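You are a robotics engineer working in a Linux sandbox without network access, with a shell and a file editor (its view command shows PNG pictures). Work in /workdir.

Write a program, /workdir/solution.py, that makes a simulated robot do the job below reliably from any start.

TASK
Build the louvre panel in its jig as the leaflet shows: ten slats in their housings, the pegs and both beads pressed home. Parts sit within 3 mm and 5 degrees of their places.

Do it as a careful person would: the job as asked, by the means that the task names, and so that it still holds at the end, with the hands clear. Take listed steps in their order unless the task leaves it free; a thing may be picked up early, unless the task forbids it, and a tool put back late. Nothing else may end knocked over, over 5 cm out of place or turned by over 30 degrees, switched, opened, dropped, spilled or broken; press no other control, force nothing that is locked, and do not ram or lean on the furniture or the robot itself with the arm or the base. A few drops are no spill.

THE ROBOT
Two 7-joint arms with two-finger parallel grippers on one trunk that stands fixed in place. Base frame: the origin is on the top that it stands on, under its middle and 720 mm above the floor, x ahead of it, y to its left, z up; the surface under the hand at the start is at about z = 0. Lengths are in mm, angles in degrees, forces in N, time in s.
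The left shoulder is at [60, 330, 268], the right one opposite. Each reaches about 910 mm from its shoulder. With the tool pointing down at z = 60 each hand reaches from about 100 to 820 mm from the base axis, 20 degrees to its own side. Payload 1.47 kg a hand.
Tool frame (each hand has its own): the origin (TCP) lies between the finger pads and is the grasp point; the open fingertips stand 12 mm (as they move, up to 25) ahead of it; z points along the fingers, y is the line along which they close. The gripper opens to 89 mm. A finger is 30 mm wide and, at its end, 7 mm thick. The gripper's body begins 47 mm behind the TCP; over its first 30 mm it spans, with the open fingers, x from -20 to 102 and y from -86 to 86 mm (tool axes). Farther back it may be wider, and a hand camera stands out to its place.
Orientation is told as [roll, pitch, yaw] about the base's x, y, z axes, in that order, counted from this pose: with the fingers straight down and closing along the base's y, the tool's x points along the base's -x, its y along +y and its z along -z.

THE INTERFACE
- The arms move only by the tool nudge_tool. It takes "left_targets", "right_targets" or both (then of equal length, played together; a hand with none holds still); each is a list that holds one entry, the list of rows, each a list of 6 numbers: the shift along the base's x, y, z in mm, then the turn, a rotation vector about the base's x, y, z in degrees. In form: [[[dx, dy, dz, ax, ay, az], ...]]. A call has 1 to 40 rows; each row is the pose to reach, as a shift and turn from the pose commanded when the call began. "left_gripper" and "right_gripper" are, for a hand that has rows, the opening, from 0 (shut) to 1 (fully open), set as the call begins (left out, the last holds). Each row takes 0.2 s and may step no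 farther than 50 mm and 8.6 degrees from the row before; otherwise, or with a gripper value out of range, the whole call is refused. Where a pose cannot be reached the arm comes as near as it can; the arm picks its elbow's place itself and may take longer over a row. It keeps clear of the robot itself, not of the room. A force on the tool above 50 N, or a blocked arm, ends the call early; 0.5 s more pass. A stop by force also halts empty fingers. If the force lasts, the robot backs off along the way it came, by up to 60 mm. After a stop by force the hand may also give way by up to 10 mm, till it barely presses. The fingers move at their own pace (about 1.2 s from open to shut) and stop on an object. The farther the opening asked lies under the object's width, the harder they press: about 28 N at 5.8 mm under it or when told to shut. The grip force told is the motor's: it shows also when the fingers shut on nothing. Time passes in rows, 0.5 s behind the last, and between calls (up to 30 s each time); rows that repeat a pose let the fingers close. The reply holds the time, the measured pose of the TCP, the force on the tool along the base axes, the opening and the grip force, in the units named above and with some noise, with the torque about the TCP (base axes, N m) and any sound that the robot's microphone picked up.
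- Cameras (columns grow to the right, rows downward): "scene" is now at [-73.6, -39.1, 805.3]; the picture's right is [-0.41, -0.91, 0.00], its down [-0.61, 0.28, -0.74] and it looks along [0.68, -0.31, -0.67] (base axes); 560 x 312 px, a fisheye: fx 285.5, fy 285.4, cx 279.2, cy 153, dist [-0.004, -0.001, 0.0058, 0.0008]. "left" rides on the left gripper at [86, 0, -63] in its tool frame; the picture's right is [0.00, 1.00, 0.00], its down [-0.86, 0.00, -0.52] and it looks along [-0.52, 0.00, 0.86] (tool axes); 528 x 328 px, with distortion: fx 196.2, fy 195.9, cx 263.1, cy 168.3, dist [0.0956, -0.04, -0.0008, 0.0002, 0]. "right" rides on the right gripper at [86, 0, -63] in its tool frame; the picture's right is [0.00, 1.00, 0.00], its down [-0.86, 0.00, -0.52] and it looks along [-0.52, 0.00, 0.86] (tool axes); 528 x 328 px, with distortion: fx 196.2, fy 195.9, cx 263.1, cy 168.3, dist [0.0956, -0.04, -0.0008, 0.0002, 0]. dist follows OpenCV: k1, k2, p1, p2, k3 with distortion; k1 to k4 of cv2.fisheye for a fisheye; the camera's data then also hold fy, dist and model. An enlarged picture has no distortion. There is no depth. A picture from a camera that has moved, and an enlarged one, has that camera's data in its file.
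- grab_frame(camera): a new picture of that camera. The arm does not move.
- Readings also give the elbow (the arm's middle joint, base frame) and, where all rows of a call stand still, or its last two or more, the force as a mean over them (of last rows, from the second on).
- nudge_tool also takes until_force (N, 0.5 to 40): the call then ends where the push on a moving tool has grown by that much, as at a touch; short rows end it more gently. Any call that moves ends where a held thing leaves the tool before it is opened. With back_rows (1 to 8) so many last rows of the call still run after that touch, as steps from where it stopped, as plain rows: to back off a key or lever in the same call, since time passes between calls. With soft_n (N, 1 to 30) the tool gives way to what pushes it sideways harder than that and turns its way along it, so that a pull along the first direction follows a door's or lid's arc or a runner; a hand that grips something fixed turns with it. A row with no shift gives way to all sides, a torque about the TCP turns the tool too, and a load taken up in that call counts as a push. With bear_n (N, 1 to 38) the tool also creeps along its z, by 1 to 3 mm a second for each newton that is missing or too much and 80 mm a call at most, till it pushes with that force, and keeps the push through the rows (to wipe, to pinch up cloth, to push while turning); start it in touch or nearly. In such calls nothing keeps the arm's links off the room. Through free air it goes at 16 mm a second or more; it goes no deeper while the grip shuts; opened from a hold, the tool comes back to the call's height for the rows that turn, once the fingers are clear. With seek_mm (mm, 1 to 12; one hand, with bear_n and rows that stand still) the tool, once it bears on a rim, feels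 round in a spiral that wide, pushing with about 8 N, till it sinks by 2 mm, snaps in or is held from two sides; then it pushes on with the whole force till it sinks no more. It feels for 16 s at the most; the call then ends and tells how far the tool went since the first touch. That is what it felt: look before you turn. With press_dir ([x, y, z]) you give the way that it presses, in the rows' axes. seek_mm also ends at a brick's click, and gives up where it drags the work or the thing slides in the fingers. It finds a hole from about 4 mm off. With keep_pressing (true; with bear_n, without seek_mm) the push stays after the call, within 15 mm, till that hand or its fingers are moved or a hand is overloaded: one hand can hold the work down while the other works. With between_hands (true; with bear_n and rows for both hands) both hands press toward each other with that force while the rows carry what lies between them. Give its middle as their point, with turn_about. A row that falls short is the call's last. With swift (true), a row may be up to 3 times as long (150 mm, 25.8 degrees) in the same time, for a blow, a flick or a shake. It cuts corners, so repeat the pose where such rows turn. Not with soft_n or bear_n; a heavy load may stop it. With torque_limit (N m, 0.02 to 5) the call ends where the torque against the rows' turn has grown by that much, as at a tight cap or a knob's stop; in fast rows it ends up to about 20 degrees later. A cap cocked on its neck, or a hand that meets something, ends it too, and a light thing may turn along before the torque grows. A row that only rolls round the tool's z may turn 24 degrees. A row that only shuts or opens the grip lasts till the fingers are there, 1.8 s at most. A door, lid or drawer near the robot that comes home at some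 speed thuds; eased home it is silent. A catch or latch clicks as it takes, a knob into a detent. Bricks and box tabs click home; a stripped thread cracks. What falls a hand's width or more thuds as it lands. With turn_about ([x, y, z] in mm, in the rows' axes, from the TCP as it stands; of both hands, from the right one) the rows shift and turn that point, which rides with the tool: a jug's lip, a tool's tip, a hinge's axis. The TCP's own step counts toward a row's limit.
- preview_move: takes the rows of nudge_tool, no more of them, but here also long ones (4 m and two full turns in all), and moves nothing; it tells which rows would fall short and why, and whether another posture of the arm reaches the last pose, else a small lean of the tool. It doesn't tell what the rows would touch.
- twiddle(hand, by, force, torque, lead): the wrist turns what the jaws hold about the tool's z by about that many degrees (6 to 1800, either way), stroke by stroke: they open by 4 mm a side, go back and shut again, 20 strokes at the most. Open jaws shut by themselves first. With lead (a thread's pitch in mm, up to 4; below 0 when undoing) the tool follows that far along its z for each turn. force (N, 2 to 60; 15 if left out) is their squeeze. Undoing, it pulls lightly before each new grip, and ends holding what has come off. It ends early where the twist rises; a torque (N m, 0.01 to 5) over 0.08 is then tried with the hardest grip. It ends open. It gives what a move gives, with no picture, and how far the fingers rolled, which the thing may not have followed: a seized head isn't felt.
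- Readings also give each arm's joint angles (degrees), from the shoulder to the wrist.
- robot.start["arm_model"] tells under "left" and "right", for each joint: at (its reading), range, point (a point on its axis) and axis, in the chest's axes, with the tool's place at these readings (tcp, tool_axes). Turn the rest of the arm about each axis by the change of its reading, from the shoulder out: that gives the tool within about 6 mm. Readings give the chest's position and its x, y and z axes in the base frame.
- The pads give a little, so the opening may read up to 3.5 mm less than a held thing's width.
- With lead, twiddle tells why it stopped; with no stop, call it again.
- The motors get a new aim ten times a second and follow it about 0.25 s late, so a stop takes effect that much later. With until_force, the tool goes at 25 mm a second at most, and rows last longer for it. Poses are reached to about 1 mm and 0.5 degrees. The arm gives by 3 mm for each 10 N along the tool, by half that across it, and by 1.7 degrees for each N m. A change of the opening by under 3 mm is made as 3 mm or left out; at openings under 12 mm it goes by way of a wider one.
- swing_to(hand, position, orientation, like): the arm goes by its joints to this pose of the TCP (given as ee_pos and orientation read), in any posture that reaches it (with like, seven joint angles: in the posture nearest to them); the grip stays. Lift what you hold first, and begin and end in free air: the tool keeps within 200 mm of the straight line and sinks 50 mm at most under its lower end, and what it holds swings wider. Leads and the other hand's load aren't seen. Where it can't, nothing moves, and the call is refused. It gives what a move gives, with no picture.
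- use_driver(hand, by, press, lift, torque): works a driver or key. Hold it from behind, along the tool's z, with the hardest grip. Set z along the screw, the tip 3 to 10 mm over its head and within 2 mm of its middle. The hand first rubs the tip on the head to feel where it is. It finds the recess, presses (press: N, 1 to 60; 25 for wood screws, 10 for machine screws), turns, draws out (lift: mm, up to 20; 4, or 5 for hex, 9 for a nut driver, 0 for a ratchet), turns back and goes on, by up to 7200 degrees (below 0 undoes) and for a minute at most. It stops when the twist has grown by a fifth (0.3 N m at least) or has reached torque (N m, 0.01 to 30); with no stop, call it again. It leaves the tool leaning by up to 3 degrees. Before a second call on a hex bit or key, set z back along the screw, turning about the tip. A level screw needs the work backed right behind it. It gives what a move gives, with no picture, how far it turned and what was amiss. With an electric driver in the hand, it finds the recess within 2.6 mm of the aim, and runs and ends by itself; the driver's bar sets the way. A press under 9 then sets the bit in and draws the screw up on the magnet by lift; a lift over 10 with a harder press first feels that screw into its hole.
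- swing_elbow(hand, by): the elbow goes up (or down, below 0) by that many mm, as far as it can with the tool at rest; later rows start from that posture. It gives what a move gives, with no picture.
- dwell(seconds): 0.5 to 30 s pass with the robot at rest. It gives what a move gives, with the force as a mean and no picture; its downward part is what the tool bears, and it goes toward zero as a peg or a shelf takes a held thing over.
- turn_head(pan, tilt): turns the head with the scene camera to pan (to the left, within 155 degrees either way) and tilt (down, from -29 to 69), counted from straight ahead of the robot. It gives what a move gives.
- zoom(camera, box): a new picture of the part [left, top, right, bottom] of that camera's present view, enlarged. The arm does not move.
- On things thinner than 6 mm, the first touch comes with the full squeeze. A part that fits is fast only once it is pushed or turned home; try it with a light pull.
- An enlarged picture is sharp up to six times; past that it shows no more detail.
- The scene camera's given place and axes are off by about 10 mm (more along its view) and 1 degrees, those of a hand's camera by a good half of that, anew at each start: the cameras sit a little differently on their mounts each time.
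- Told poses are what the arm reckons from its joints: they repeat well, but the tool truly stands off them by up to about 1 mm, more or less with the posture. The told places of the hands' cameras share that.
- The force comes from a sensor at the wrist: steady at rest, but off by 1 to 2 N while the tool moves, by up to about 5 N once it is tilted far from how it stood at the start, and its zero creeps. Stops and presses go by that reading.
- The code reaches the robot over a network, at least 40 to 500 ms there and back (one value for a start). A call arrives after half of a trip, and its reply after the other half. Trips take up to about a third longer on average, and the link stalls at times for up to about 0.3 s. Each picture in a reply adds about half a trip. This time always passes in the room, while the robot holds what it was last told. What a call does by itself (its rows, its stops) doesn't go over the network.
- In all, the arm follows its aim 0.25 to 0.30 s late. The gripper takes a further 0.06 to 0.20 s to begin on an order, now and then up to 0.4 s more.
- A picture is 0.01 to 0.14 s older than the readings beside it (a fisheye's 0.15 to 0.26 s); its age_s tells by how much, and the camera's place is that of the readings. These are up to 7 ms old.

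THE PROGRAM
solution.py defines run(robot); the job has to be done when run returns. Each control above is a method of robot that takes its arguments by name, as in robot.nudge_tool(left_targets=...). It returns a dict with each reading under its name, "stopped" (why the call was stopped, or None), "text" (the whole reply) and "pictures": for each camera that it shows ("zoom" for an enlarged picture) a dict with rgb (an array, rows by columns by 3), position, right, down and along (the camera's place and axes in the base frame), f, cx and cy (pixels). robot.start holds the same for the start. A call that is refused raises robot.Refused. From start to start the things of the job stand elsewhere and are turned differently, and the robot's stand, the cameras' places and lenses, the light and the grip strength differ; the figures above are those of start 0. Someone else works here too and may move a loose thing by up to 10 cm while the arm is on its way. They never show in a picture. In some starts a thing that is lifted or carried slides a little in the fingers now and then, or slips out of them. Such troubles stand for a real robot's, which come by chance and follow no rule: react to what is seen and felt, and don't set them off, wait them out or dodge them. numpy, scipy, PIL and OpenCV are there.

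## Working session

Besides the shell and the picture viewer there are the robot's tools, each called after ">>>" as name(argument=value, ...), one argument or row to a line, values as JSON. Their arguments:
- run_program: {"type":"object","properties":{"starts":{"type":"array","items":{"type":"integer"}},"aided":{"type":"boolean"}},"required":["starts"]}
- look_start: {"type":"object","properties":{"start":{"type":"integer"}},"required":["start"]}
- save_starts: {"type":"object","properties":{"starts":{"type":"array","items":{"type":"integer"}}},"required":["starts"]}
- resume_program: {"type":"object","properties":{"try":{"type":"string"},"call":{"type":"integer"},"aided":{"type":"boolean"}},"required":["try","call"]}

Start 0 reads:
clock: 0.0
left_ee_pos: [405.5, 221.9, 282.6]
left_orientation: [0.0, 0.1, 0.1]
left_contact_force: [0.0, 0.0, 0.0]
left_torque: [0.0, 0.0, 0.0]
left_grip_width: 88.8
left_gripper_force: 0.0
left_joint angles: [37.3, -23.6, -16.9, 129.9, -6.9, 73.0, -156.1]
left_elbow: [12.9, 385.1, 556.8]
right_ee_pos: [362.9, -147.9, 371.9]
right_orientation: [0.0, -0.1, 0.0]
right_contact_force: [0.0, 0.0, 0.0]
right_torque: [0.0, 0.0, 0.0]
right_grip_width: 88.8
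right_gripper_force: 0.1
right_joint angles: [58.3, -25.6, -20.4, 116.1, -8.7, 88.0, -140.0]
right_elbow: [32.0, -409.2, 554.1]
chest position: [-0.0, 0.0, 268.0]
chest axes: [[1.0, 0.0, 0.0], [0.0, 1.0, 0.0], [0.0, 0.0, 1.0]]
head pan, tilt: [-24.4, 42.0]
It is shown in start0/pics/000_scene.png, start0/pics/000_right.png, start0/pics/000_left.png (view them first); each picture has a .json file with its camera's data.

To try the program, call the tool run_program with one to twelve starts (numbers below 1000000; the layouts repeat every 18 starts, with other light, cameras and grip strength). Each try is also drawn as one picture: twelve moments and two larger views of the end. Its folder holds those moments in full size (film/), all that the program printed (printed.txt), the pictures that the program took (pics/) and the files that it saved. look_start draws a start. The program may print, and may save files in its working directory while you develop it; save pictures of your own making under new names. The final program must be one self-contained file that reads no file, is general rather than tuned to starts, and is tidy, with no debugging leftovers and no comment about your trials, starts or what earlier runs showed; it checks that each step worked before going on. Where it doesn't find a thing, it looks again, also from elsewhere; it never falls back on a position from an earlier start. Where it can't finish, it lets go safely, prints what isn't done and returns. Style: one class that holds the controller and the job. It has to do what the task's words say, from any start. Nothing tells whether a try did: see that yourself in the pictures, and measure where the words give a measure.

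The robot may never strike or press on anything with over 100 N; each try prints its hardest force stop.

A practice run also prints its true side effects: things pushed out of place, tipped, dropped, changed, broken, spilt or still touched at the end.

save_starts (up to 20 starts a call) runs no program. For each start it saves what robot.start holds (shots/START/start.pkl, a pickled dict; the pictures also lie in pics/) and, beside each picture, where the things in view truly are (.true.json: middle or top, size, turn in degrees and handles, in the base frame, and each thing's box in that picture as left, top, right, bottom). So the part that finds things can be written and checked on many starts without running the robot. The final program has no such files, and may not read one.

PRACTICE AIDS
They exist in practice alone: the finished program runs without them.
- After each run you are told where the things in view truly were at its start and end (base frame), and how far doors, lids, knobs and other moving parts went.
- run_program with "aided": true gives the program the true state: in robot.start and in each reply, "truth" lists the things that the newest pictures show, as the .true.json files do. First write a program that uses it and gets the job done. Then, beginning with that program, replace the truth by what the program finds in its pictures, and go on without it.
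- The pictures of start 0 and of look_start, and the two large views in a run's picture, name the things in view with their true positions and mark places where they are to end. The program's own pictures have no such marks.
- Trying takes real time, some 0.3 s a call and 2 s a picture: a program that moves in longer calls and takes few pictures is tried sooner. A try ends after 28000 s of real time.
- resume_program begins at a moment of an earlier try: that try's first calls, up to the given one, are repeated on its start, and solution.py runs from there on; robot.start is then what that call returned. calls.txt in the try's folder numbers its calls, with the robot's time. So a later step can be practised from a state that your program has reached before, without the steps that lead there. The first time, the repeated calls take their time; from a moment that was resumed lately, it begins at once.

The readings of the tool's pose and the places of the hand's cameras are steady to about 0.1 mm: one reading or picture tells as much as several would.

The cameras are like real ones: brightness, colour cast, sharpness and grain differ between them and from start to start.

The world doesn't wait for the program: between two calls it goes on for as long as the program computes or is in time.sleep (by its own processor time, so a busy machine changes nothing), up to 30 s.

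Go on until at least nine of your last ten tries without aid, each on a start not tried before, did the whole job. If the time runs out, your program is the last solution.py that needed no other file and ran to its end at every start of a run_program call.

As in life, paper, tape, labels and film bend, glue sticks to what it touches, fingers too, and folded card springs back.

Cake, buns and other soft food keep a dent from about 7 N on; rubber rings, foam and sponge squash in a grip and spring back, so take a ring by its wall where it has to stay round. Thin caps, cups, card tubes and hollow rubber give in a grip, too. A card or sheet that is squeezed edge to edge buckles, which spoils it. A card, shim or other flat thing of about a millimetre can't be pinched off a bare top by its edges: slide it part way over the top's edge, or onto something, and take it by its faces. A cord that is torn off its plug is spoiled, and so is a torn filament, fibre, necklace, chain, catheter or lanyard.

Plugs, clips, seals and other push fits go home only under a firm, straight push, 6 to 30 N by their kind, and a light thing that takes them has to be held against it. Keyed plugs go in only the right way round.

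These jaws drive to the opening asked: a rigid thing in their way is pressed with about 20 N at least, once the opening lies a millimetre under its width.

```bash
cd /workdir; ls -laR . | head -50; cat start0/pics/*.json | head -200; nproc; free -g
```

```text
.:
total 16
drwxr-xr-x  4 agent agent 4096 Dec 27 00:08 .
drwxr-xr-x 22 root  root  4096 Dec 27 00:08 ..
drwxr-xr-x  2 agent agent 4096 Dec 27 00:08 pics
drwxr-xr-x  3 agent agent 4096 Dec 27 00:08 start0

./pics:
total 8
drwxr-xr-x 2 agent agent 4096 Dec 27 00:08 .
drwxr-xr-x 4 agent agent 4096 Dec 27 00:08 ..

./start0:
total 12
drwxr-xr-x 3 agent agent 4096 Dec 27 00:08 .
drwxr-xr-x 4 agent agent 4096 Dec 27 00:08 ..
drwxr-xr-x 2 agent agent 4096 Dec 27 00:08 pics

./start0/pics:
total 868
drwxr-xr-x 2 agent agent   4096 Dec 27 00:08 .
drwxr-xr-x 3 agent agent   4096 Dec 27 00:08 ..
-rw-r--r-- 1 agent agent    270 Jan  1  1970 000_left.json
-rw-r--r-- 1 agent agent 270541 Jan  1  1970 000_left.png
-rw-r--r-- 1 agent agent    270 Jan  1  1970 000_right.json
-rw-r--r-- 1 agent agent 293404 Jan  1  1970 000_right.png
-rw-r--r-- 1 agent agent    270 Jan  1  1970 000_scene.json
-rw-r--r-- 1 agent agent 295867 Jan  1  1970 000_scene.png
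{"position": [320.1, 221.4, 345.1], "right": [-0.0028, 1.0, -0.0006], "down": [0.8575, 0.0027, 0.5147], "along": [0.5147, 0.0009, -0.8575], "f": 196.2, "cx": 263.1, "cy": 168.3, "fy": 195.9, "dist": [0.0956, -0.04, -0.0008, 0.0002, 0], "model": "radial", "age_s": 0.037}{"position": [276.4, -148.6, 433.9], "right": [-0.0005, 1.0, 0.0001], "down": [0.8555, 0.0003, 0.5178], "along": [0.5178, 0.0003, -0.8555], "f": 196.2, "cx": 263.1, "cy": 168.3, "fy": 195.9, "dist": [0.0956, -0.04, -0.0008, 0.0002, 0], "model": "radial", "age_s": 0.048}{"position": [-73.6, -39.1, 805.3], "right": [-0.4128, -0.9108, 0.0], "down": [-0.6091, 0.276, -0.7435], "along": [0.6772, -0.3069, -0.6687], "f": 285.5, "cx": 279.2, "cy": 153.0, "fy": 285.4, "dist": [-0.004, -0.001, 0.0058, 0.0008], "model": "fisheye", "age_s": 0.188}2
               total        used        free      shared  buff/cache   available
Mem:               3           0           3           0           0           3
Swap:              0           0           0
```

View /workdir/start0/pics/000_scene.png

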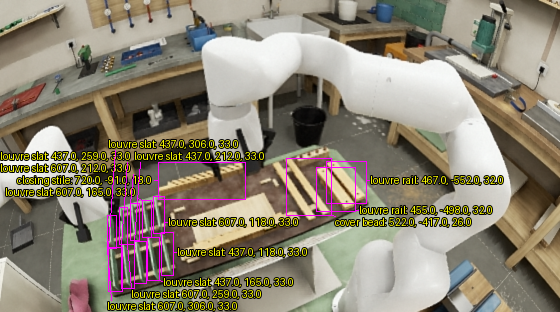

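View /workdir/start0/pics/000_right.png

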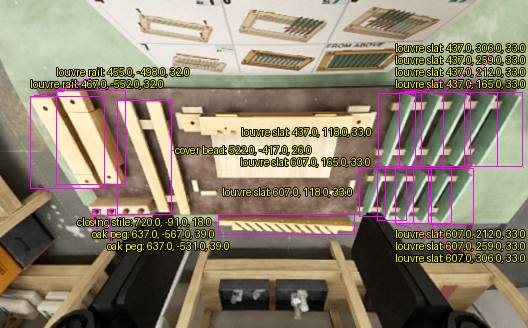

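View /workdir/start0/pics/000_left.png

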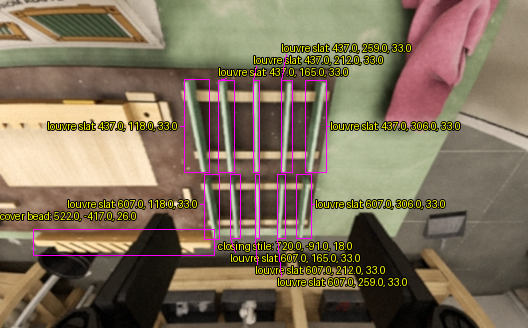

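>>> save_starts(
  starts=[0,1,2,3,4,5,6,7,8,9,10,11,12,13,14,15,16,17],
)

```text
shots/0: start.pkl, pics/000_scene.true.json, pics/000_right.true.json, pics/000_left.true.json
shots/1: start.pkl, pics/000_scene.true.json, pics/000_right.true.json, pics/000_left.true.json
shots/2: start.pkl, pics/000_scene.true.json, pics/000_right.true.json, pics/000_left.true.json
shots/3: start.pkl, pics/000_scene.true.json, pics/000_right.true.json, pics/000_left.true.json
shots/4: start.pkl, pics/000_scene.true.json, pics/000_right.true.json, pics/000_left.true.json
shots/5: start.pkl, pics/000_scene.true.json, pics/000_right.true.json, pics/000_left.true.json
shots/6: start.pkl, pics/000_scene.true.json, pics/000_right.true.json, pics/000_left.true.json
shots/7: start.pkl, pics/000_scene.true.json, pics/000_right.true.json, pics/000_left.true.json
shots/8: start.pkl, pics/000_scene.true.json, pics/000_right.true.json, pics/000_left.true.json
shots/9: start.pkl, pics/000_scene.true.json, pics/000_right.true.json, pics/000_left.true.json
shots/10: start.pkl, pics/000_scene.true.json, pics/000_right.true.json, pics/000_left.true.json
shots/11: start.pkl, pics/000_scene.true.json, pics/000_right.true.json, pics/000_left.true.json
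shots/12: start.pkl, pics/000_scene.true.json, pics/000_right.true.json, pics/000_left.true.json
shots/13: start.pkl, pics/000_scene.true.json, pics/000_right.true.json, pics/000_left.true.json
shots/14: start.pkl, pics/000_scene.true.json, pics/000_right.true.json, pics/000_left.true.json
shots/15: start.pkl, pics/000_scene.true.json, pics/000_right.true.json, pics/000_left.true.json
shots/16: start.pkl, pics/000_scene.true.json, pics/000_right.true.json, pics/000_left.true.json
shots/17: start.pkl, pics/000_scene.true.json, pics/000_right.true.json, pics/000_left.true.json
```

>>> look_start(
  start=1,
)

```text
clock: 0.0
left_ee_pos: [355.4, 163.7, 358.5]
left_orientation: [0.0, 0.0, 0.0]
left_contact_force: [0.0, 0.0, 0.0]
left_torque: [0.0, 0.0, 0.0]
left_grip_width: 88.8
left_gripper_force: 0.1
left_joint angles: [61.3, -29.7, -23.3, 120.5, -11.4, 87.2, -138.7]
left_elbow: [28.0, 431.1, 546.0]
right_ee_pos: [356.1, -162.4, 324.6]
right_orientation: [-0.1, 0.1, 0.1]
right_contact_force: [0.0, 0.0, 0.0]
right_torque: [0.0, 0.0, 0.0]
right_grip_width: 88.8
right_gripper_force: 0.0
right_joint angles: [60.2, -30.0, -23.5, 126.4, -11.6, 81.8, -138.8]
right_elbow: [25.9, -431.1, 546.0]
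chest position: [0.1, -0.1, 268.1]
chest axes: [[1.0, 0.0004, 0.0], [-0.0004, 1.0, 0.0], [0.0, 0.0, 1.0]]
head pan, tilt: [-12.8, 30.9]
pictures: runs/002_start1/pics/000_scene.png, runs/002_start1/pics/000_right.png, runs/002_start1/pics/000_left.png
```

```bash
cd /workdir; ls -R shots/0; cat shots/0/pics/000_right.true.json; echo; python3 -c "
import pickle
d=pickle.load(open('shots/0/start.pkl','rb'))
for k,v in d.items():
    if k=='pictures':
        for c,p in v.items(): print(c,{a:(b if a!='rgb' else b.shape) for a,b in p.items()})
    else: print(k,repr(v)[:3000])
"
```

```text
shots/0:
pics
start.pkl

shots/0/pics:
000_left.json
000_left.png
000_left.true.json
000_right.json
000_right.png
000_right.true.json
000_scene.json
000_scene.png
000_scene.true.json
{"time_s": 0.0, "things": [{"name": "closing stile", "centre": [720.0, -91.0, 18.0], "size": [380.0, 36.0, 34.0], "yaw": 87.0, "tilt": 90, "foot_top_z": [0.0, 36.0], "box": [218, 214, 354, 234]}, {"name": "louvre rail", "centre": [467.0, -552.0, 32.0], "size": [40.0, 200.0, 34.0], "yaw": 90.0, "tilt": 0, "foot_top_z": [15.0, 49.0], "box": [30, 96, 104, 188]}, {"name": "louvre rail", "centre": [455.0, -498.0, 32.0], "size": [40.0, 200.0, 34.0], "yaw": -91.0, "tilt": 0, "foot_top_z": [15.0, 49.0], "box": [56, 90, 125, 184]}, {"name": "louvre slat", "centre": [607.0, 118.0, 33.0], "size": [6.0, 144.0, 36.0], "yaw": 90.0, "tilt": 0, "foot_top_z": [15.0, 51.0], "box": [359, 168, 385, 216]}, {"name": "louvre slat", "centre": [607.0, 165.0, 33.0], "size": [6.0, 144.0, 36.0], "yaw": 90.0, "tilt": 0, "foot_top_z": [15.0, 51.0], "box": [377, 168, 406, 220]}, {"name": "louvre slat", "centre": [607.0, 212.0, 33.0], "size": [6.0, 144.0, 36.0], "yaw": 90.0, "tilt": 0, "foot_top_z": [15.0, 51.0], "box": [395, 168, 428, 223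]}, {"name": "louvre slat", "centre": [607.0, 259.0, 33.0], "size": [6.0, 144.0, 36.0], "yaw": 90.0, "tilt": 0, "foot_top_z": [15.0, 51.0], "box": [413, 168, 451, 223]}, {"name": "louvre slat", "centre": [607.0, 306.0, 33.0], "size": [6.0, 144.0, 36.0], "yaw": 90.0, "tilt": 0, "foot_top_z": [15.0, 51.0], "box": [431, 168, 473, 224]}, {"name": "louvre slat", "centre": [437.0, 118.0, 33.0], "size": [6.0, 144.0, 36.0], "yaw": 90.0, "tilt": 0, "foot_top_z": [15.0, 51.0], "box": [378, 93, 415, 166]}, {"name": "louvre slat", "centre": [437.0, 165.0, 33.0], "size": [6.0, 144.0, 36.0], "yaw": 90.0, "tilt": 0, "foot_top_z": [15.0, 51.0], "box": [399, 92, 443, 166]}, {"name": "louvre slat", "centre": [437.0, 212.0, 33.0], "size": [6.0, 144.0, 36.0], "yaw": 90.0, "tilt": 0, "foot_top_z": [15.0, 51.0], "box": [421, 92, 470, 166]}, {"name": "louvre slat", "centre": [437.0, 259.0, 33.0], "size": [6.0, 144.0, 36.0], "yaw": 90.0, "tilt": 0, "foot_top_z": [15.0, 51.0], "box": [443, 92, 497, 166]}, {"name": "louvre slat", "centre": [437.0, 306.0, 33.0], "size": [6.0, 144.0, 36.0], "yaw": 90.0, "tilt": 0, "foot_top_z": [15.0, 51.0], "box": [464, 92, 522, 166]}, {"name": "cover bead", "centre": [522.0, -417.0, 26.0], "size": [296.0, 26.0, 18.0], "yaw": -180.0, "tilt": 0, "foot_top_z": [17.0, 35.0], "box": [117, 100, 171, 214]}, {"name": "oak peg", "centre": [637.0, -567.0, 39.0], "size": [13.0, 13.0, 42.0], "yaw": 90.0, "tilt": 0, "foot_top_z": [18.0, 60.0], "box": [92, 209, 100, 215]}, {"name": "oak peg", "centre": [637.0, -531.0, 39.0], "size": [13.0, 13.0, 42.0], "yaw": 90.0, "tilt": 0, "foot_top_z": [18.0, 60.0], "box": [107, 209, 115, 215]}]}
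stopped None
text 'clock: 0.0\nleft_ee_pos: [405.5, 221.9, 282.6]\nleft_orientation: [0.0, 0.1, 0.1]\nleft_contact_force: [0.0, 0.0, 0.0]\nleft_torque: [0.0, 0.0, 0.0]\nleft_grip_width: 88.8\nleft_gripper_force: 0.0\nleft_joint angles: [37.3, -23.6, -16.9, 129.9, -6.9, 73.0, -156.1]\nleft_elbow: [12.9, 385.1, 556.8]\nright_ee_pos: [362.9, -147.9, 371.9]\nright_orientation: [0.0, -0.1, 0.0]\nright_contact_force: [0.0, 0.0, 0.0]\nright_torque: [0.0, 0.0, 0.0]\nright_grip_width: 88.8\nright_gripper_force: 0.1\nright_joint angles: [58.3, -25.6, -20.4, 116.1, -8.7, 88.0, -140.0]\nright_elbow: [32.0, -409.2, 554.1]\nchest position: [-0.0, 0.0, 268.0]\nchest axes: [[1.0, 0.0, 0.0], [0.0, 1.0, 0.0], [0.0, 0.0, 1.0]]\nhead pan, tilt: [-24.4, 42.0]'
clock 0.0
left_ee_pos [405.5, 221.9, 282.6]
left_orientation [0.0, 0.1, 0.1]
left_contact_force [0.0, 0.0, 0.0]
left_torque [0.0, 0.0, 0.0]
left_grip_width 88.8
left_gripper_force 0.0
left_joint angles [37.3, -23.6, -16.9, 129.9, -6.9, 73.0, -156.1]
left_elbow [12.9, 385.1, 556.8]
right_ee_pos [362.9, -147.9, 371.9]
right_orientation [0.0, -0.1, 0.0]
right_contact_force [0.0, 0.0, 0.0]
right_torque [0.0, 0.0, 0.0]
right_grip_width 88.8
right_gripper_force 0.1
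right_joint angles [58.3, -25.6, -20.4, 116.1, -8.7, 88.0, -140.0]
right_elbow [32.0, -409.2, 554.1]
chest position [-0.0, 0.0, 268.0]
chest axes [[1.0, 0.0, 0.0], [0.0, 1.0, 0.0], [0.0, 0.0, 1.0]]
head pan, tilt [-24.4, 42.0]
scene {'position': array([-73.6, -39.1, 805.3]), 'right': array([-0.4128, -0.9108,  0.    ]), 'down': array([-0.6091,  0.276 , -0.7435]), 'along': array([ 0.6772, -0.3069, -0.6687]), 'f': 285.5, 'cx': 279.2, 'cy': 153.0, 'fy': 285.4, 'dist': array([-0.004 , -0.001 ,  0.0058,  0.0008]), 'model': 'fisheye', 'age_s': 0.188, 'rgb': (312, 560, 3)}
right {'position': array([ 276.4, -148.6,  433.9]), 'right': array([-5.e-04,  1.e+00,  1.e-04]), 'down': array([8.555e-01, 3.000e-04, 5.178e-01]), 'along': array([ 5.178e-01,  3.000e-04, -8.555e-01]), 'f': 196.2, 'cx': 263.1, 'cy': 168.3, 'fy': 195.9, 'dist': array([ 0.0956, -0.04  , -0.0008,  0.0002,  0.    ]), 'model': 'radial', 'age_s': 0.048, 'rgb': (328, 528, 3)}
left {'position': array([320.1, 221.4, 345.1]), 'right': array([-2.8e-03,  1.0e+00, -6.0e-04]), 'down': array([0.8575, 0.0027, 0.5147]), 'along': array([ 0.5147,  0.0009, -0.8575]), 'f': 196.2, 'cx': 263.1, 'cy': 168.3, 'fy': 195.9, 'dist': array([ 0.0956, -0.04  , -0.0008,  0.0002,  0.    ]), 'model': 'radial', 'age_s': 0.037, 'rgb': (328, 528, 3)}
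arm_model {'left': {'at': [37.33, -23.58, -16.92, 129.86, -6.91, 73.04, -156.12], 'range': [[-175.0, 175.0], [-116.0, 118.0], [-175.0, 175.0], [-3.0, 181.0], [-175.0, 175.0], [-95.0, 178.0], [-175.0, 175.0]], 'point': [[60.0, 330.0, 0.0], [60.0, 330.0, 0.0], [-33.2, 401.1, 268.6], [12.7, 385.3, 288.7], [336.7, 252.6, 261.6], [336.7, 252.6, 261.6], [406.0, 221.9, 164.5]], 'axis': [[0.0, 0.0, -1.0], [0.6064, 0.7952, 0.0], [0.3181, -0.2426, -0.9165], [0.3681, 0.9225, -0.1164], [-0.8745, 0.386, 0.2936], [0.4034, 0.915, -0.0013], [0.0024, 0.0004, 1.0]], 'slides': [False, False, False, False, False, False, False], 'tcp': [405.6, 221.9, 14.7], 'tool_axes': [[-1.0, -0.0015, 0.0024], [-0.0015, 1.0, -0.0004], [-0.0024, -0.0004, -1.0]]}, 'right': {'at': [58.26, -25.55, -20.43, 116.12, -8.71, 87.98, -139.97], 'range': [[-175.0, 175.0], [-116.0, 118.0], [-175.0, 175.0], [-3.0, 181.0], [-175.0, 175.0], [-95.0, 178.0], [-175.0, 175.0]], 'point': [[60.0, -330.0, 0.0], [60.0, -330.0, 0.0], [-6.5, -437.5, 264.4], [32.5, -409.4, 285.6], [304.3, -196.7, 350.4], [304.3, -196.7, 350.4], [362.6, -147.9, 253.5]], 'axis': [[0.0, 0.0, 1.0], [-0.8504, 0.5261, 0.0], [-0.2269, -0.3668, 0.9022], [-0.6312, 0.7609, 0.1506], [0.7658, 0.6421, -0.0343], [-0.6425, 0.7663, -0.0009], [0.0013, 0.0, -1.0]], 'slides': [False, False, False, False, False, False, False], 'tcp': [362.8, -147.9, 103.7], 'tool_axes': [[-1.0, 0.0008, -0.0013], [0.0008, 1.0, 0.0], [0.0013, 0.0, -1.0]]}}
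```

View /workdir/runs/002_start1/pics/000_right.png

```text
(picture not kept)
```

View /workdir/runs/002_start1/pics/000_scene.png

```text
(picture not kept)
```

```bash
cd /workdir; python3 -c "
import json,pickle
for s in range(18):
    seen={}
    for c in ['scene','right','left']:
        for t in json.load(open(f'shots/{s}/pics/000_{c}.true.json'))['things']:
            seen[(t['name'],tuple(t['centre']))]=t
    d=pickle.load(open(f'shots/{s}/start.pkl','rb'))
    print('==',s,d['left_ee_pos'],d['right_ee_pos'],d['chest position'],d['chest axes'][0])
    sl=[k[1] for k in seen if 'slat' in k[0]]
    print('  slats',len(sl),min(sl),max(sl), set(seen[k]['yaw'] for k in seen if 'slat' in k[0]))
    for k,t in sorted(seen.items()):
        if 'slat' not in k[0]: print('  ',k,t['size'],t['yaw'],t['tilt'],{a:b for a,b in t.items() if a not in ('name','centre','size','yaw','tilt','box','foot_top_z')})
"
```

```text
== 0 [405.5, 221.9, 282.6] [362.9, -147.9, 371.9] [-0.0, 0.0, 268.0] [1.0, 0.0, 0.0]
  slats 10 (437.0, 118.0, 33.0) (607.0, 306.0, 33.0) {90.0}
   ('closing stile', (720.0, -91.0, 18.0)) [380.0, 36.0, 34.0] 87.0 90 {}
   ('cover bead', (522.0, -417.0, 26.0)) [296.0, 26.0, 18.0] -180.0 0 {}
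   ('louvre rail', (455.0, -498.0, 32.0)) [40.0, 200.0, 34.0] -91.0 0 {}
   ('louvre rail', (467.0, -552.0, 32.0)) [40.0, 200.0, 34.0] 90.0 0 {}
   ('oak peg', (637.0, -567.0, 39.0)) [13.0, 13.0, 42.0] 90.0 0 {}
   ('oak peg', (637.0, -531.0, 39.0)) [13.0, 13.0, 42.0] 90.0 0 {}
== 1 [355.4, 163.7, 358.5] [356.1, -162.4, 324.6] [0.1, -0.1, 268.1] [1.0, 0.0004, 0.0]
  slats 10 (437.0, 118.0, 33.0) (607.0, 306.0, 33.0) {90.0}
   ('closing stile', (660.0, -127.0, 32.0)) [380.0, 36.0, 34.0] 90.0 0 {}
   ('cover bead', (522.0, -417.0, 26.0)) [296.0, 26.0, 18.0] -180.0 0 {}
   ('louvre rail', (442.0, -576.0, 32.0)) [40.0, 200.0, 34.0] 109.0 0 {}
   ('louvre rail', (467.0, -480.0, 32.0)) [40.0, 200.0, 34.0] 90.0 0 {}
   ('oak peg', (637.0, -567.0, 39.0)) [13.0, 13.0, 42.0] 90.0 0 {}
   ('oak peg', (637.0, -531.0, 39.0)) [13.0, 13.0, 42.0] 90.0 0 {}
== 2 [427.6, 176.7, 270.4] [364.0, -144.2, 342.0] [0.3, -0.1, 267.9] [1.0, 0.0004, 0.0]
  slats 10 (437.0, 118.0, 33.0) (607.0, 306.0, 33.0) {90.0}
   ('closing stile', (660.0, -127.0, 32.0)) [380.0, 36.0, 34.0] 90.0 0 {}
   ('cover bead', (522.0, -417.0, 26.0)) [296.0, 26.0, 18.0] -180.0 0 {}
   ('louvre rail', (392.0, -573.0, 32.0)) [40.0, 200.0, 34.0] -104.0 0 {}
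   ('louvre rail', (467.0, -480.0, 32.0)) [40.0, 200.0, 34.0] 90.0 0 {}
   ('oak peg', (637.0, -567.0, 39.0)) [13.0, 13.0, 42.0] 90.0 0 {}
   ('oak peg', (637.0, -531.0, 39.0)) [13.0, 13.0, 42.0] 90.0 0 {}
== 3 [358.4, 157.6, 326.5] [414.2, -206.4, 294.0] [0.1, 0.1, 268.1] [1.0, 0.0004, 0.0]
  slats 10 (437.0, 118.0, 33.0) (607.0, 306.0, 33.0) {90.0}
   ('closing stile', (660.0, -127.0, 32.0)) [380.0, 36.0, 34.0] 90.0 0 {}
   ('cover bead', (522.0, -417.0, 26.0)) [296.0, 26.0, 18.0] -180.0 0 {}
   ('louvre rail', (388.0, -481.0, 32.0)) [40.0, 200.0, 34.0] 92.0 0 {}
   ('louvre rail', (431.0, -583.0, 32.0)) [40.0, 200.0, 34.0] -74.0 0 {}
   ('oak peg', (637.0, -567.0, 39.0)) [13.0, 13.0, 42.0] 90.0 0 {}
   ('oak peg', (637.0, -531.0, 39.0)) [13.0, 13.0, 42.0] 90.0 0 {}
== 4 [453.9, 91.7, 279.9] [338.1, -197.9, 354.4] [-0.2, -0.1, 268.2] [1.0, 0.0004, 0.0]
  slats 10 (437.0, 18.0, 33.0) (607.0, 206.0, 33.0) {90.0}
   ('closing stile', (660.0, -227.0, 32.0)) [380.0, 36.0, 34.0] 90.0 0 {}
   ('cover bead', (522.0, -517.0, 26.0)) [296.0, 26.0, 18.0] -180.0 0 {}
   ('louvre rail', (377.0, -668.0, 32.0)) [40.0, 200.0, 34.0] -71.0 0 {}
   ('louvre rail', (467.0, -580.0, 32.0)) [40.0, 200.0, 34.0] 90.0 0 {}
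   ('oak peg', (637.0, -667.0, 39.0)) [13.0, 13.0, 42.0] 90.0 0 {}
   ('oak peg', (637.0, -631.0, 39.0)) [13.0, 13.0, 42.0] 90.0 0 {}
== 5 [345.0, 184.7, 345.9] [437.7, -151.2, 267.1] [-0.0, -0.0, 268.1] [1.0, 0.0004, 0.0]
  slats 10 (437.0, 118.0, 33.0) (607.0, 306.0, 33.0) {90.0}
   ('closing stile', (660.0, -127.0, 32.0)) [380.0, 36.0, 34.0] 90.0 0 {}
   ('cover bead', (522.0, -417.0, 26.0)) [296.0, 26.0, 18.0] -180.0 0 {}
   ('louvre rail', (467.0, -480.0, 32.0)) [40.0, 200.0, 34.0] 90.0 0 {}
   ('louvre rail', (489.0, -602.0, 27.0)) [40.0, 200.0, 34.0] 106.0 20 {}
   ('oak peg', (637.0, -567.0, 39.0)) [13.0, 13.0, 42.0] 90.0 0 {}
   ('oak peg', (637.0, -531.0, 39.0)) [13.0, 13.0, 42.0] 90.0 0 {}
== 6 [417.8, 199.5, 315.8] [404.9, -224.3, 332.9] [0.0, 0.1, 268.1] [1.0, 0.0004, 0.0]
  slats 10 (437.0, 118.0, 33.0) (607.0, 306.0, 33.0) {90.0}
   ('closing stile', (660.0, -127.0, 32.0)) [380.0, 36.0, 34.0] 90.0 0 {}
   ('cover bead', (522.0, -417.0, 26.0)) [296.0, 26.0, 18.0] -180.0 0 {}
   ('louvre rail', (389.0, -555.0, 32.0)) [40.0, 200.0, 34.0] -97.0 0 {}
   ('louvre rail', (467.0, -480.0, 32.0)) [40.0, 200.0, 34.0] 90.0 0 {}
   ('oak peg', (637.0, -567.0, 39.0)) [13.0, 13.0, 42.0] 90.0 0 {}
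   ('oak peg', (637.0, -531.0, 39.0)) [13.0, 13.0, 42.0] 90.0 0 {}
== 7 [446.4, 235.9, 279.0] [417.6, -200.4, 263.0] [0.1, -0.1, 268.1] [1.0, 0.0004, 0.0]
  slats 10 (437.0, 118.0, 33.0) (607.0, 306.0, 33.0) {90.0}
   ('closing stile', (660.0, -127.0, 32.0)) [380.0, 36.0, 34.0] 90.0 0 {}
   ('cover bead', (522.0, -417.0, 26.0)) [296.0, 26.0, 18.0] -180.0 0 {}
   ('louvre rail', (395.0, -562.0, 32.0)) [40.0, 200.0, 34.0] -86.0 0 {}
   ('louvre rail', (467.0, -480.0, 32.0)) [40.0, 200.0, 34.0] 90.0 0 {}
   ('oak peg', (637.0, -567.0, 39.0)) [13.0, 13.0, 42.0] 90.0 0 {}
   ('oak peg', (637.0, -531.0, 39.0)) [13.0, 13.0, 42.0] 90.0 0 {}
== 8 [436.8, 153.7, 268.8] [407.0, -219.5, 330.5] [-0.1, 0.1, 268.0] [1.0, 0.0004, 0.0]
  slats 10 (437.0, 118.0, 33.0) (607.0, 306.0, 33.0) {90.0}
   ('closing stile', (660.0, -127.0, 32.0)) [380.0, 36.0, 34.0] 90.0 0 {}
   ('cover bead', (437.0, -417.0, 26.0)) [296.0, 26.0, 18.0] 175.0 1 {}
   ('louvre rail', (416.0, -563.0, 32.0)) [40.0, 200.0, 34.0] -83.0 0 {}
   ('louvre rail', (467.0, -480.0, 32.0)) [40.0, 200.0, 34.0] 90.0 0 {}
   ('oak peg', (637.0, -567.0, 39.0)) [13.0, 13.0, 42.0] 90.0 0 {}
   ('oak peg', (637.0, -531.0, 39.0)) [13.0, 13.0, 42.0] 90.0 0 {}
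== 9 [360.5, 153.2, 362.8] [411.7, -211.1, 279.7] [0.0, -0.1, 268.0] [1.0, 0.0004, 0.0]
  slats 10 (437.0, 118.0, 33.0) (607.0, 306.0, 33.0) {90.0}
   ('closing stile', (660.0, -127.0, 32.0)) [380.0, 36.0, 34.0] 90.0 0 {}
   ('cover bead', (522.0, -417.0, 26.0)) [296.0, 26.0, 18.0] -180.0 0 {}
   ('louvre rail', (445.0, -559.0, 32.0)) [40.0, 200.0, 34.0] 92.0 0 {}
   ('louvre rail', (467.0, -480.0, 32.0)) [40.0, 200.0, 34.0] 90.0 0 {}
   ('oak peg', (637.0, -567.0, 39.0)) [13.0, 13.0, 42.0] 90.0 0 {}
   ('oak peg', (637.0, -531.0, 39.0)) [13.0, 13.0, 42.0] 90.0 0 {}
== 10 [222.4, 321.7, 341.0] [462.3, 27.2, 326.8] [-0.1, -0.0, 268.2] [1.0, 0.0, 0.0]
  slats 10 (387.0, 368.0, 33.0) (557.0, 556.0, 33.0) {90.0}
   ('closing stile', (610.0, 123.0, 32.0)) [380.0, 36.0, 34.0] 90.0 0 {}
   ('cover bead', (472.0, -167.0, 26.0)) [296.0, 26.0, 18.0] 180.0 0 {}
   ('louvre rail', (417.0, -230.0, 32.0)) [40.0, 200.0, 34.0] 90.0 0 {}
   ('louvre rail', (458.0, -361.0, 24.0)) [40.0, 200.0, 34.0] 86.0 28 {}
   ('oak peg', (587.0, -317.0, 39.0)) [13.0, 13.0, 42.0] 90.0 0 {}
   ('oak peg', (587.0, -281.0, 39.0)) [13.0, 13.0, 42.0] 90.0 0 {}
== 11 [361.1, 150.8, 330.8] [424.4, -184.8, 305.9] [-0.1, -0.1, 268.0] [1.0, 0.0004, 0.0]
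  slats 10 (437.0, 118.0, 33.0) (607.0, 306.0, 33.0) {90.0}
   ('closing stile', (660.0, -127.0, 32.0)) [380.0, 36.0, 34.0] 90.0 0 {}
   ('cover bead', (522.0, -417.0, 26.0)) [296.0, 26.0, 18.0] -180.0 0 {}
   ('louvre rail', (454.0, -614.0, 23.0)) [40.0, 200.0, 34.0] -85.0 26 {}
   ('louvre rail', (467.0, -480.0, 32.0)) [40.0, 200.0, 34.0] 90.0 0 {}
   ('oak peg', (637.0, -567.0, 39.0)) [13.0, 13.0, 42.0] 90.0 0 {}
   ('oak peg', (637.0, -531.0, 39.0)) [13.0, 13.0, 42.0] 90.0 0 {}
== 12 [438.1, 681.2, 316.8] [421.1, -192.2, 302.9] [0.0, 0.0, 268.0] [1.0, 0.0004, 0.0]
  slats 10 (437.0, 118.0, 33.0) (607.0, 306.0, 33.0) {90.0}
   ('closing stile', (680.0, -103.0, 32.0)) [380.0, 36.0, 34.0] -81.0 0 {}
   ('cover bead', (522.0, -417.0, 26.0)) [296.0, 26.0, 18.0] -180.0 0 {}
   ('louvre rail', (467.0, -552.0, 32.0)) [40.0, 200.0, 34.0] 90.0 0 {}
   ('louvre rail', (467.0, -480.0, 32.0)) [40.0, 200.0, 34.0] 90.0 0 {}
   ('oak peg', (637.0, -567.0, 39.0)) [13.0, 13.0, 42.0] 90.0 0 {}
   ('oak peg', (637.0, -531.0, 39.0)) [13.0, 13.0, 42.0] 90.0 0 {}
== 13 [368.8, 131.4, 326.1] [370.2, -127.2, 349.8] [0.0, 0.1, 268.1] [1.0, 0.0004, 0.0]
  slats 10 (437.0, 118.0, 33.0) (607.0, 306.0, 33.0) {90.0}
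   ('closing stile', (660.0, -127.0, 32.0)) [380.0, 36.0, 34.0] 90.0 0 {}
   ('cover bead', (522.0, -417.0, 26.0)) [296.0, 26.0, 18.0] -180.0 0 {}
   ('louvre rail', (426.0, -580.0, 32.0)) [40.0, 200.0, 34.0] 69.0 0 {}
   ('louvre rail', (467.0, -480.0, 32.0)) [40.0, 200.0, 34.0] 90.0 0 {}
   ('oak peg', (637.0, -567.0, 39.0)) [13.0, 13.0, 42.0] 90.0 0 {}
   ('oak peg', (637.0, -531.0, 39.0)) [13.0, 13.0, 42.0] 90.0 0 {}
== 14 [378.9, 99.4, 369.1] [446.4, -238.8, 265.4] [-0.0, -0.0, 267.9] [1.0, 0.0004, 0.0]
  slats 10 (437.0, 68.0, 33.0) (607.0, 256.0, 33.0) {90.0}
   ('closing stile', (660.0, -177.0, 32.0)) [380.0, 36.0, 34.0] 90.0 0 {}
   ('cover bead', (522.0, -467.0, 26.0)) [296.0, 26.0, 18.0] -180.0 0 {}
   ('louvre rail', (446.0, -535.0, 32.0)) [40.0, 200.0, 34.0] 81.0 0 {}
   ('louvre rail', (467.0, -602.0, 32.0)) [40.0, 200.0, 34.0] 90.0 0 {}
   ('oak peg', (637.0, -617.0, 39.0)) [13.0, 13.0, 42.0] 90.0 0 {}
   ('oak peg', (637.0, -581.0, 39.0)) [13.0, 13.0, 42.0] 90.0 0 {}
== 15 [438.7, 680.6, 308.5] [437.3, -153.0, 263.8] [-0.1, 0.1, 268.0] [1.0, 0.0004, 0.0]
  slats 10 (437.0, 118.0, 33.0) (607.0, 306.0, 33.0) {90.0}
   ('closing stile', (648.0, -112.0, 32.0)) [380.0, 36.0, 34.0] -87.0 0 {}
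   ('cover bead', (522.0, -417.0, 26.0)) [296.0, 26.0, 18.0] -180.0 0 {}
   ('louvre rail', (409.0, -575.0, 32.0)) [40.0, 200.0, 34.0] 94.0 0 {}
   ('louvre rail', (467.0, -480.0, 32.0)) [40.0, 200.0, 34.0] 90.0 0 {}
   ('oak peg', (637.0, -567.0, 39.0)) [13.0, 13.0, 42.0] 90.0 0 {}
   ('oak peg', (637.0, -531.0, 39.0)) [13.0, 13.0, 42.0] 90.0 0 {}
== 16 [371.9, 122.7, 337.5] [420.4, -192.8, 296.2] [-0.0, -0.0, 267.9] [1.0, 0.0004, 0.0]
  slats 10 (437.0, 118.0, 33.0) (607.0, 306.0, 33.0) {90.0}
   ('closing stile', (660.0, -127.0, 32.0)) [380.0, 36.0, 34.0] 90.0 0 {}
   ('cover bead', (522.0, -417.0, 26.0)) [296.0, 26.0, 18.0] -180.0 0 {}
   ('louvre rail', (420.0, -633.0, 20.0)) [40.0, 200.0, 34.0] 104.0 90 {}
   ('louvre rail', (467.0, -480.0, 32.0)) [40.0, 200.0, 34.0] 90.0 0 {}
   ('oak peg', (637.0, -567.0, 39.0)) [13.0, 13.0, 42.0] 90.0 0 {}
   ('oak peg', (637.0, -531.0, 39.0)) [13.0, 13.0, 42.0] 90.0 0 {}
== 17 [384.5, 74.2, 350.7] [375.2, -270.6, 334.5] [0.1, -0.1, 268.0] [1.0, 0.0004, 0.0]
  slats 10 (437.0, 18.0, 33.0) (607.0, 206.0, 33.0) {90.0}
   ('closing stile', (660.0, -227.0, 32.0)) [380.0, 36.0, 34.0] 90.0 0 {}
   ('cover bead', (522.0, -517.0, 26.0)) [296.0, 26.0, 18.0] -180.0 0 {}
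   ('louvre rail', (458.0, -675.0, 32.0)) [40.0, 200.0, 34.0] -112.0 0 {}
   ('louvre rail', (467.0, -580.0, 32.0)) [40.0, 200.0, 34.0] 90.0 0 {}
   ('oak peg', (637.0, -667.0, 39.0)) [13.0, 13.0, 42.0] 90.0 0 {}
   ('oak peg', (637.0, -631.0, 39.0)) [13.0, 13.0, 42.0] 90.0 0 {}
```

```bash
cd /workdir; python3 -c "
from PIL import Image
ims=[Image.open(f'shots/{s}/pics/000_right.png') for s in range(18)]
for k in range(2):
    W=Image.new('RGB',(528*3,328*3))
    for i,im in enumerate(ims[k*9:k*9+9]): W.paste(im,((i%3)*528,(i//3)*328))
    W.save(f'pics/m{k}.png')
"
```

```text
(no output)
```

View /workdir/pics/m0.png

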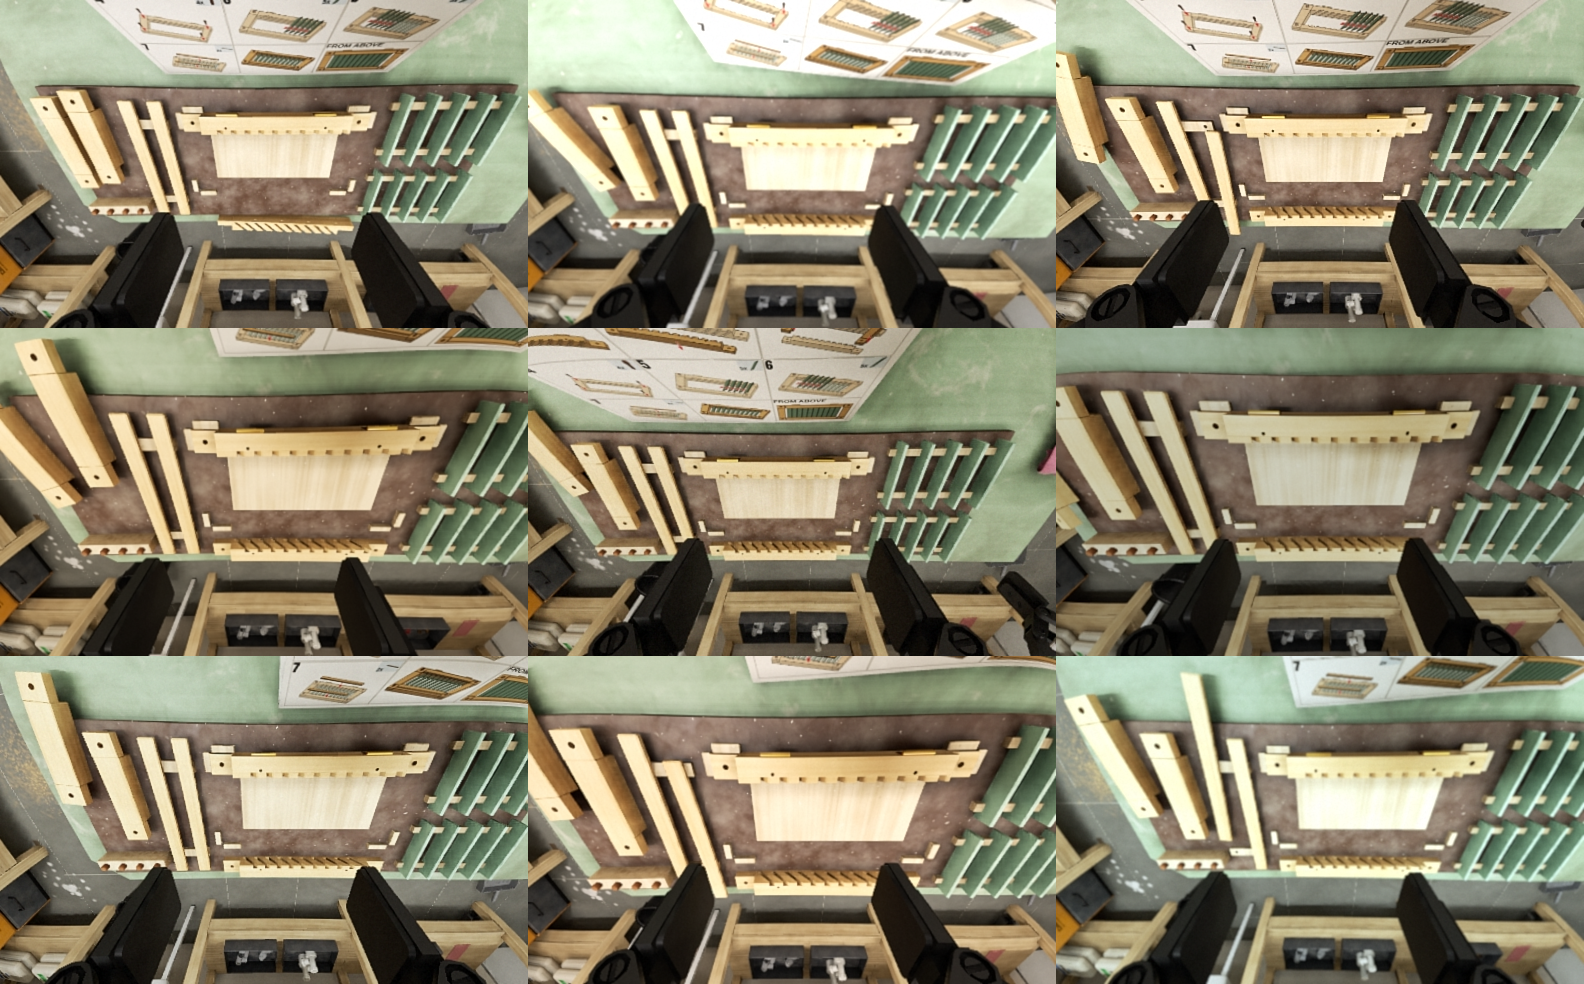

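View /workdir/pics/m1.png

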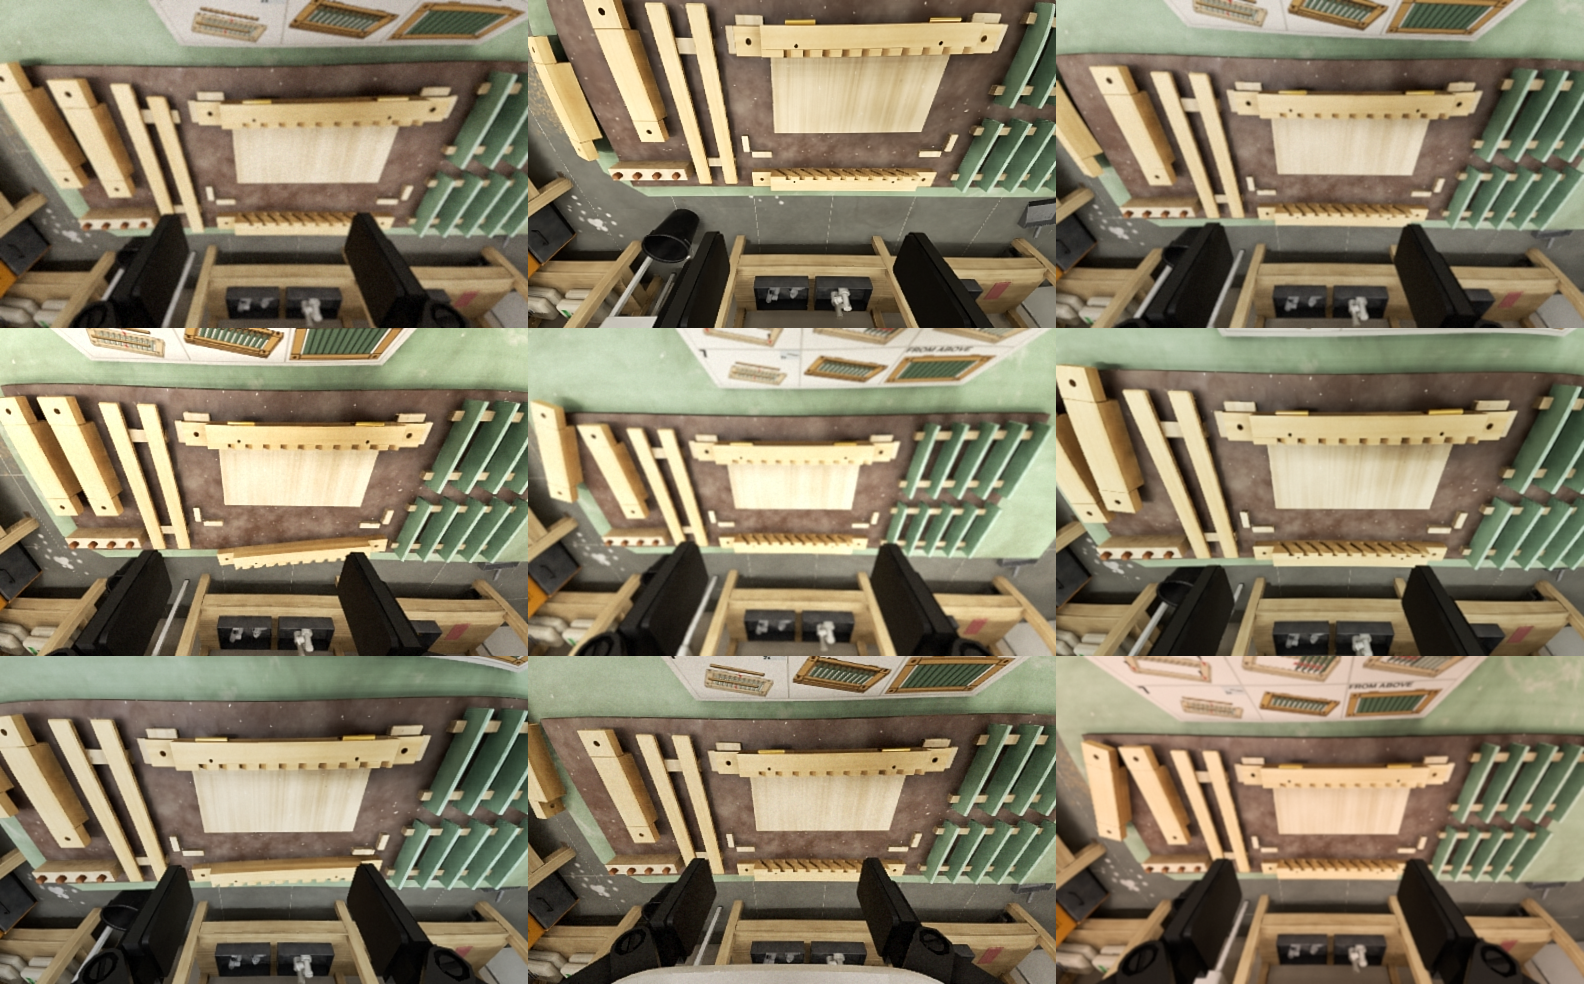

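```bash
cd /workdir; cat > solution.py <<'EOF'
import numpy as np, json
from PIL import Image
def run(robot):
    print(json.dumps(robot.start.get('truth'),default=str)[:6000])
    cur={'left':np.array(robot.start['left_ee_pos']),'right':np.array(robot.start['right_ee_pos'])}
    def go(h,p):
        d=np.array(p)-cur[h]; n=int(np.ceil(np.linalg.norm(d)/45))+1
        rows=[list(d*(i+1)/n)+[0,0,0] for i in range(n)]
        r=robot.nudge_tool(**{h+'_targets':[rows]})
        cur[h]=np.array(p,float)
        print(r['text']); print(list(r['pictures'].keys()))
        return r
    go('left',[400,400,300])
    go('right',[250,-100,280])
    r=robot.grab_frame(camera='right')
    for b in ([100,0,428,200],[120,0,270,100],[250,0,400,100],[120,80,270,180],[250,80,400,180]):
        r=robot.zoom(camera='right',box=b)
        print({k:(v if k!='rgb' else v.shape) for k,v in r['pictures']['zoom'].items()})
    r=robot.turn_head(pan=-10,tilt=69)
    r=robot.grab_frame(camera='scene')
EOF
```

```text
(no output)
```

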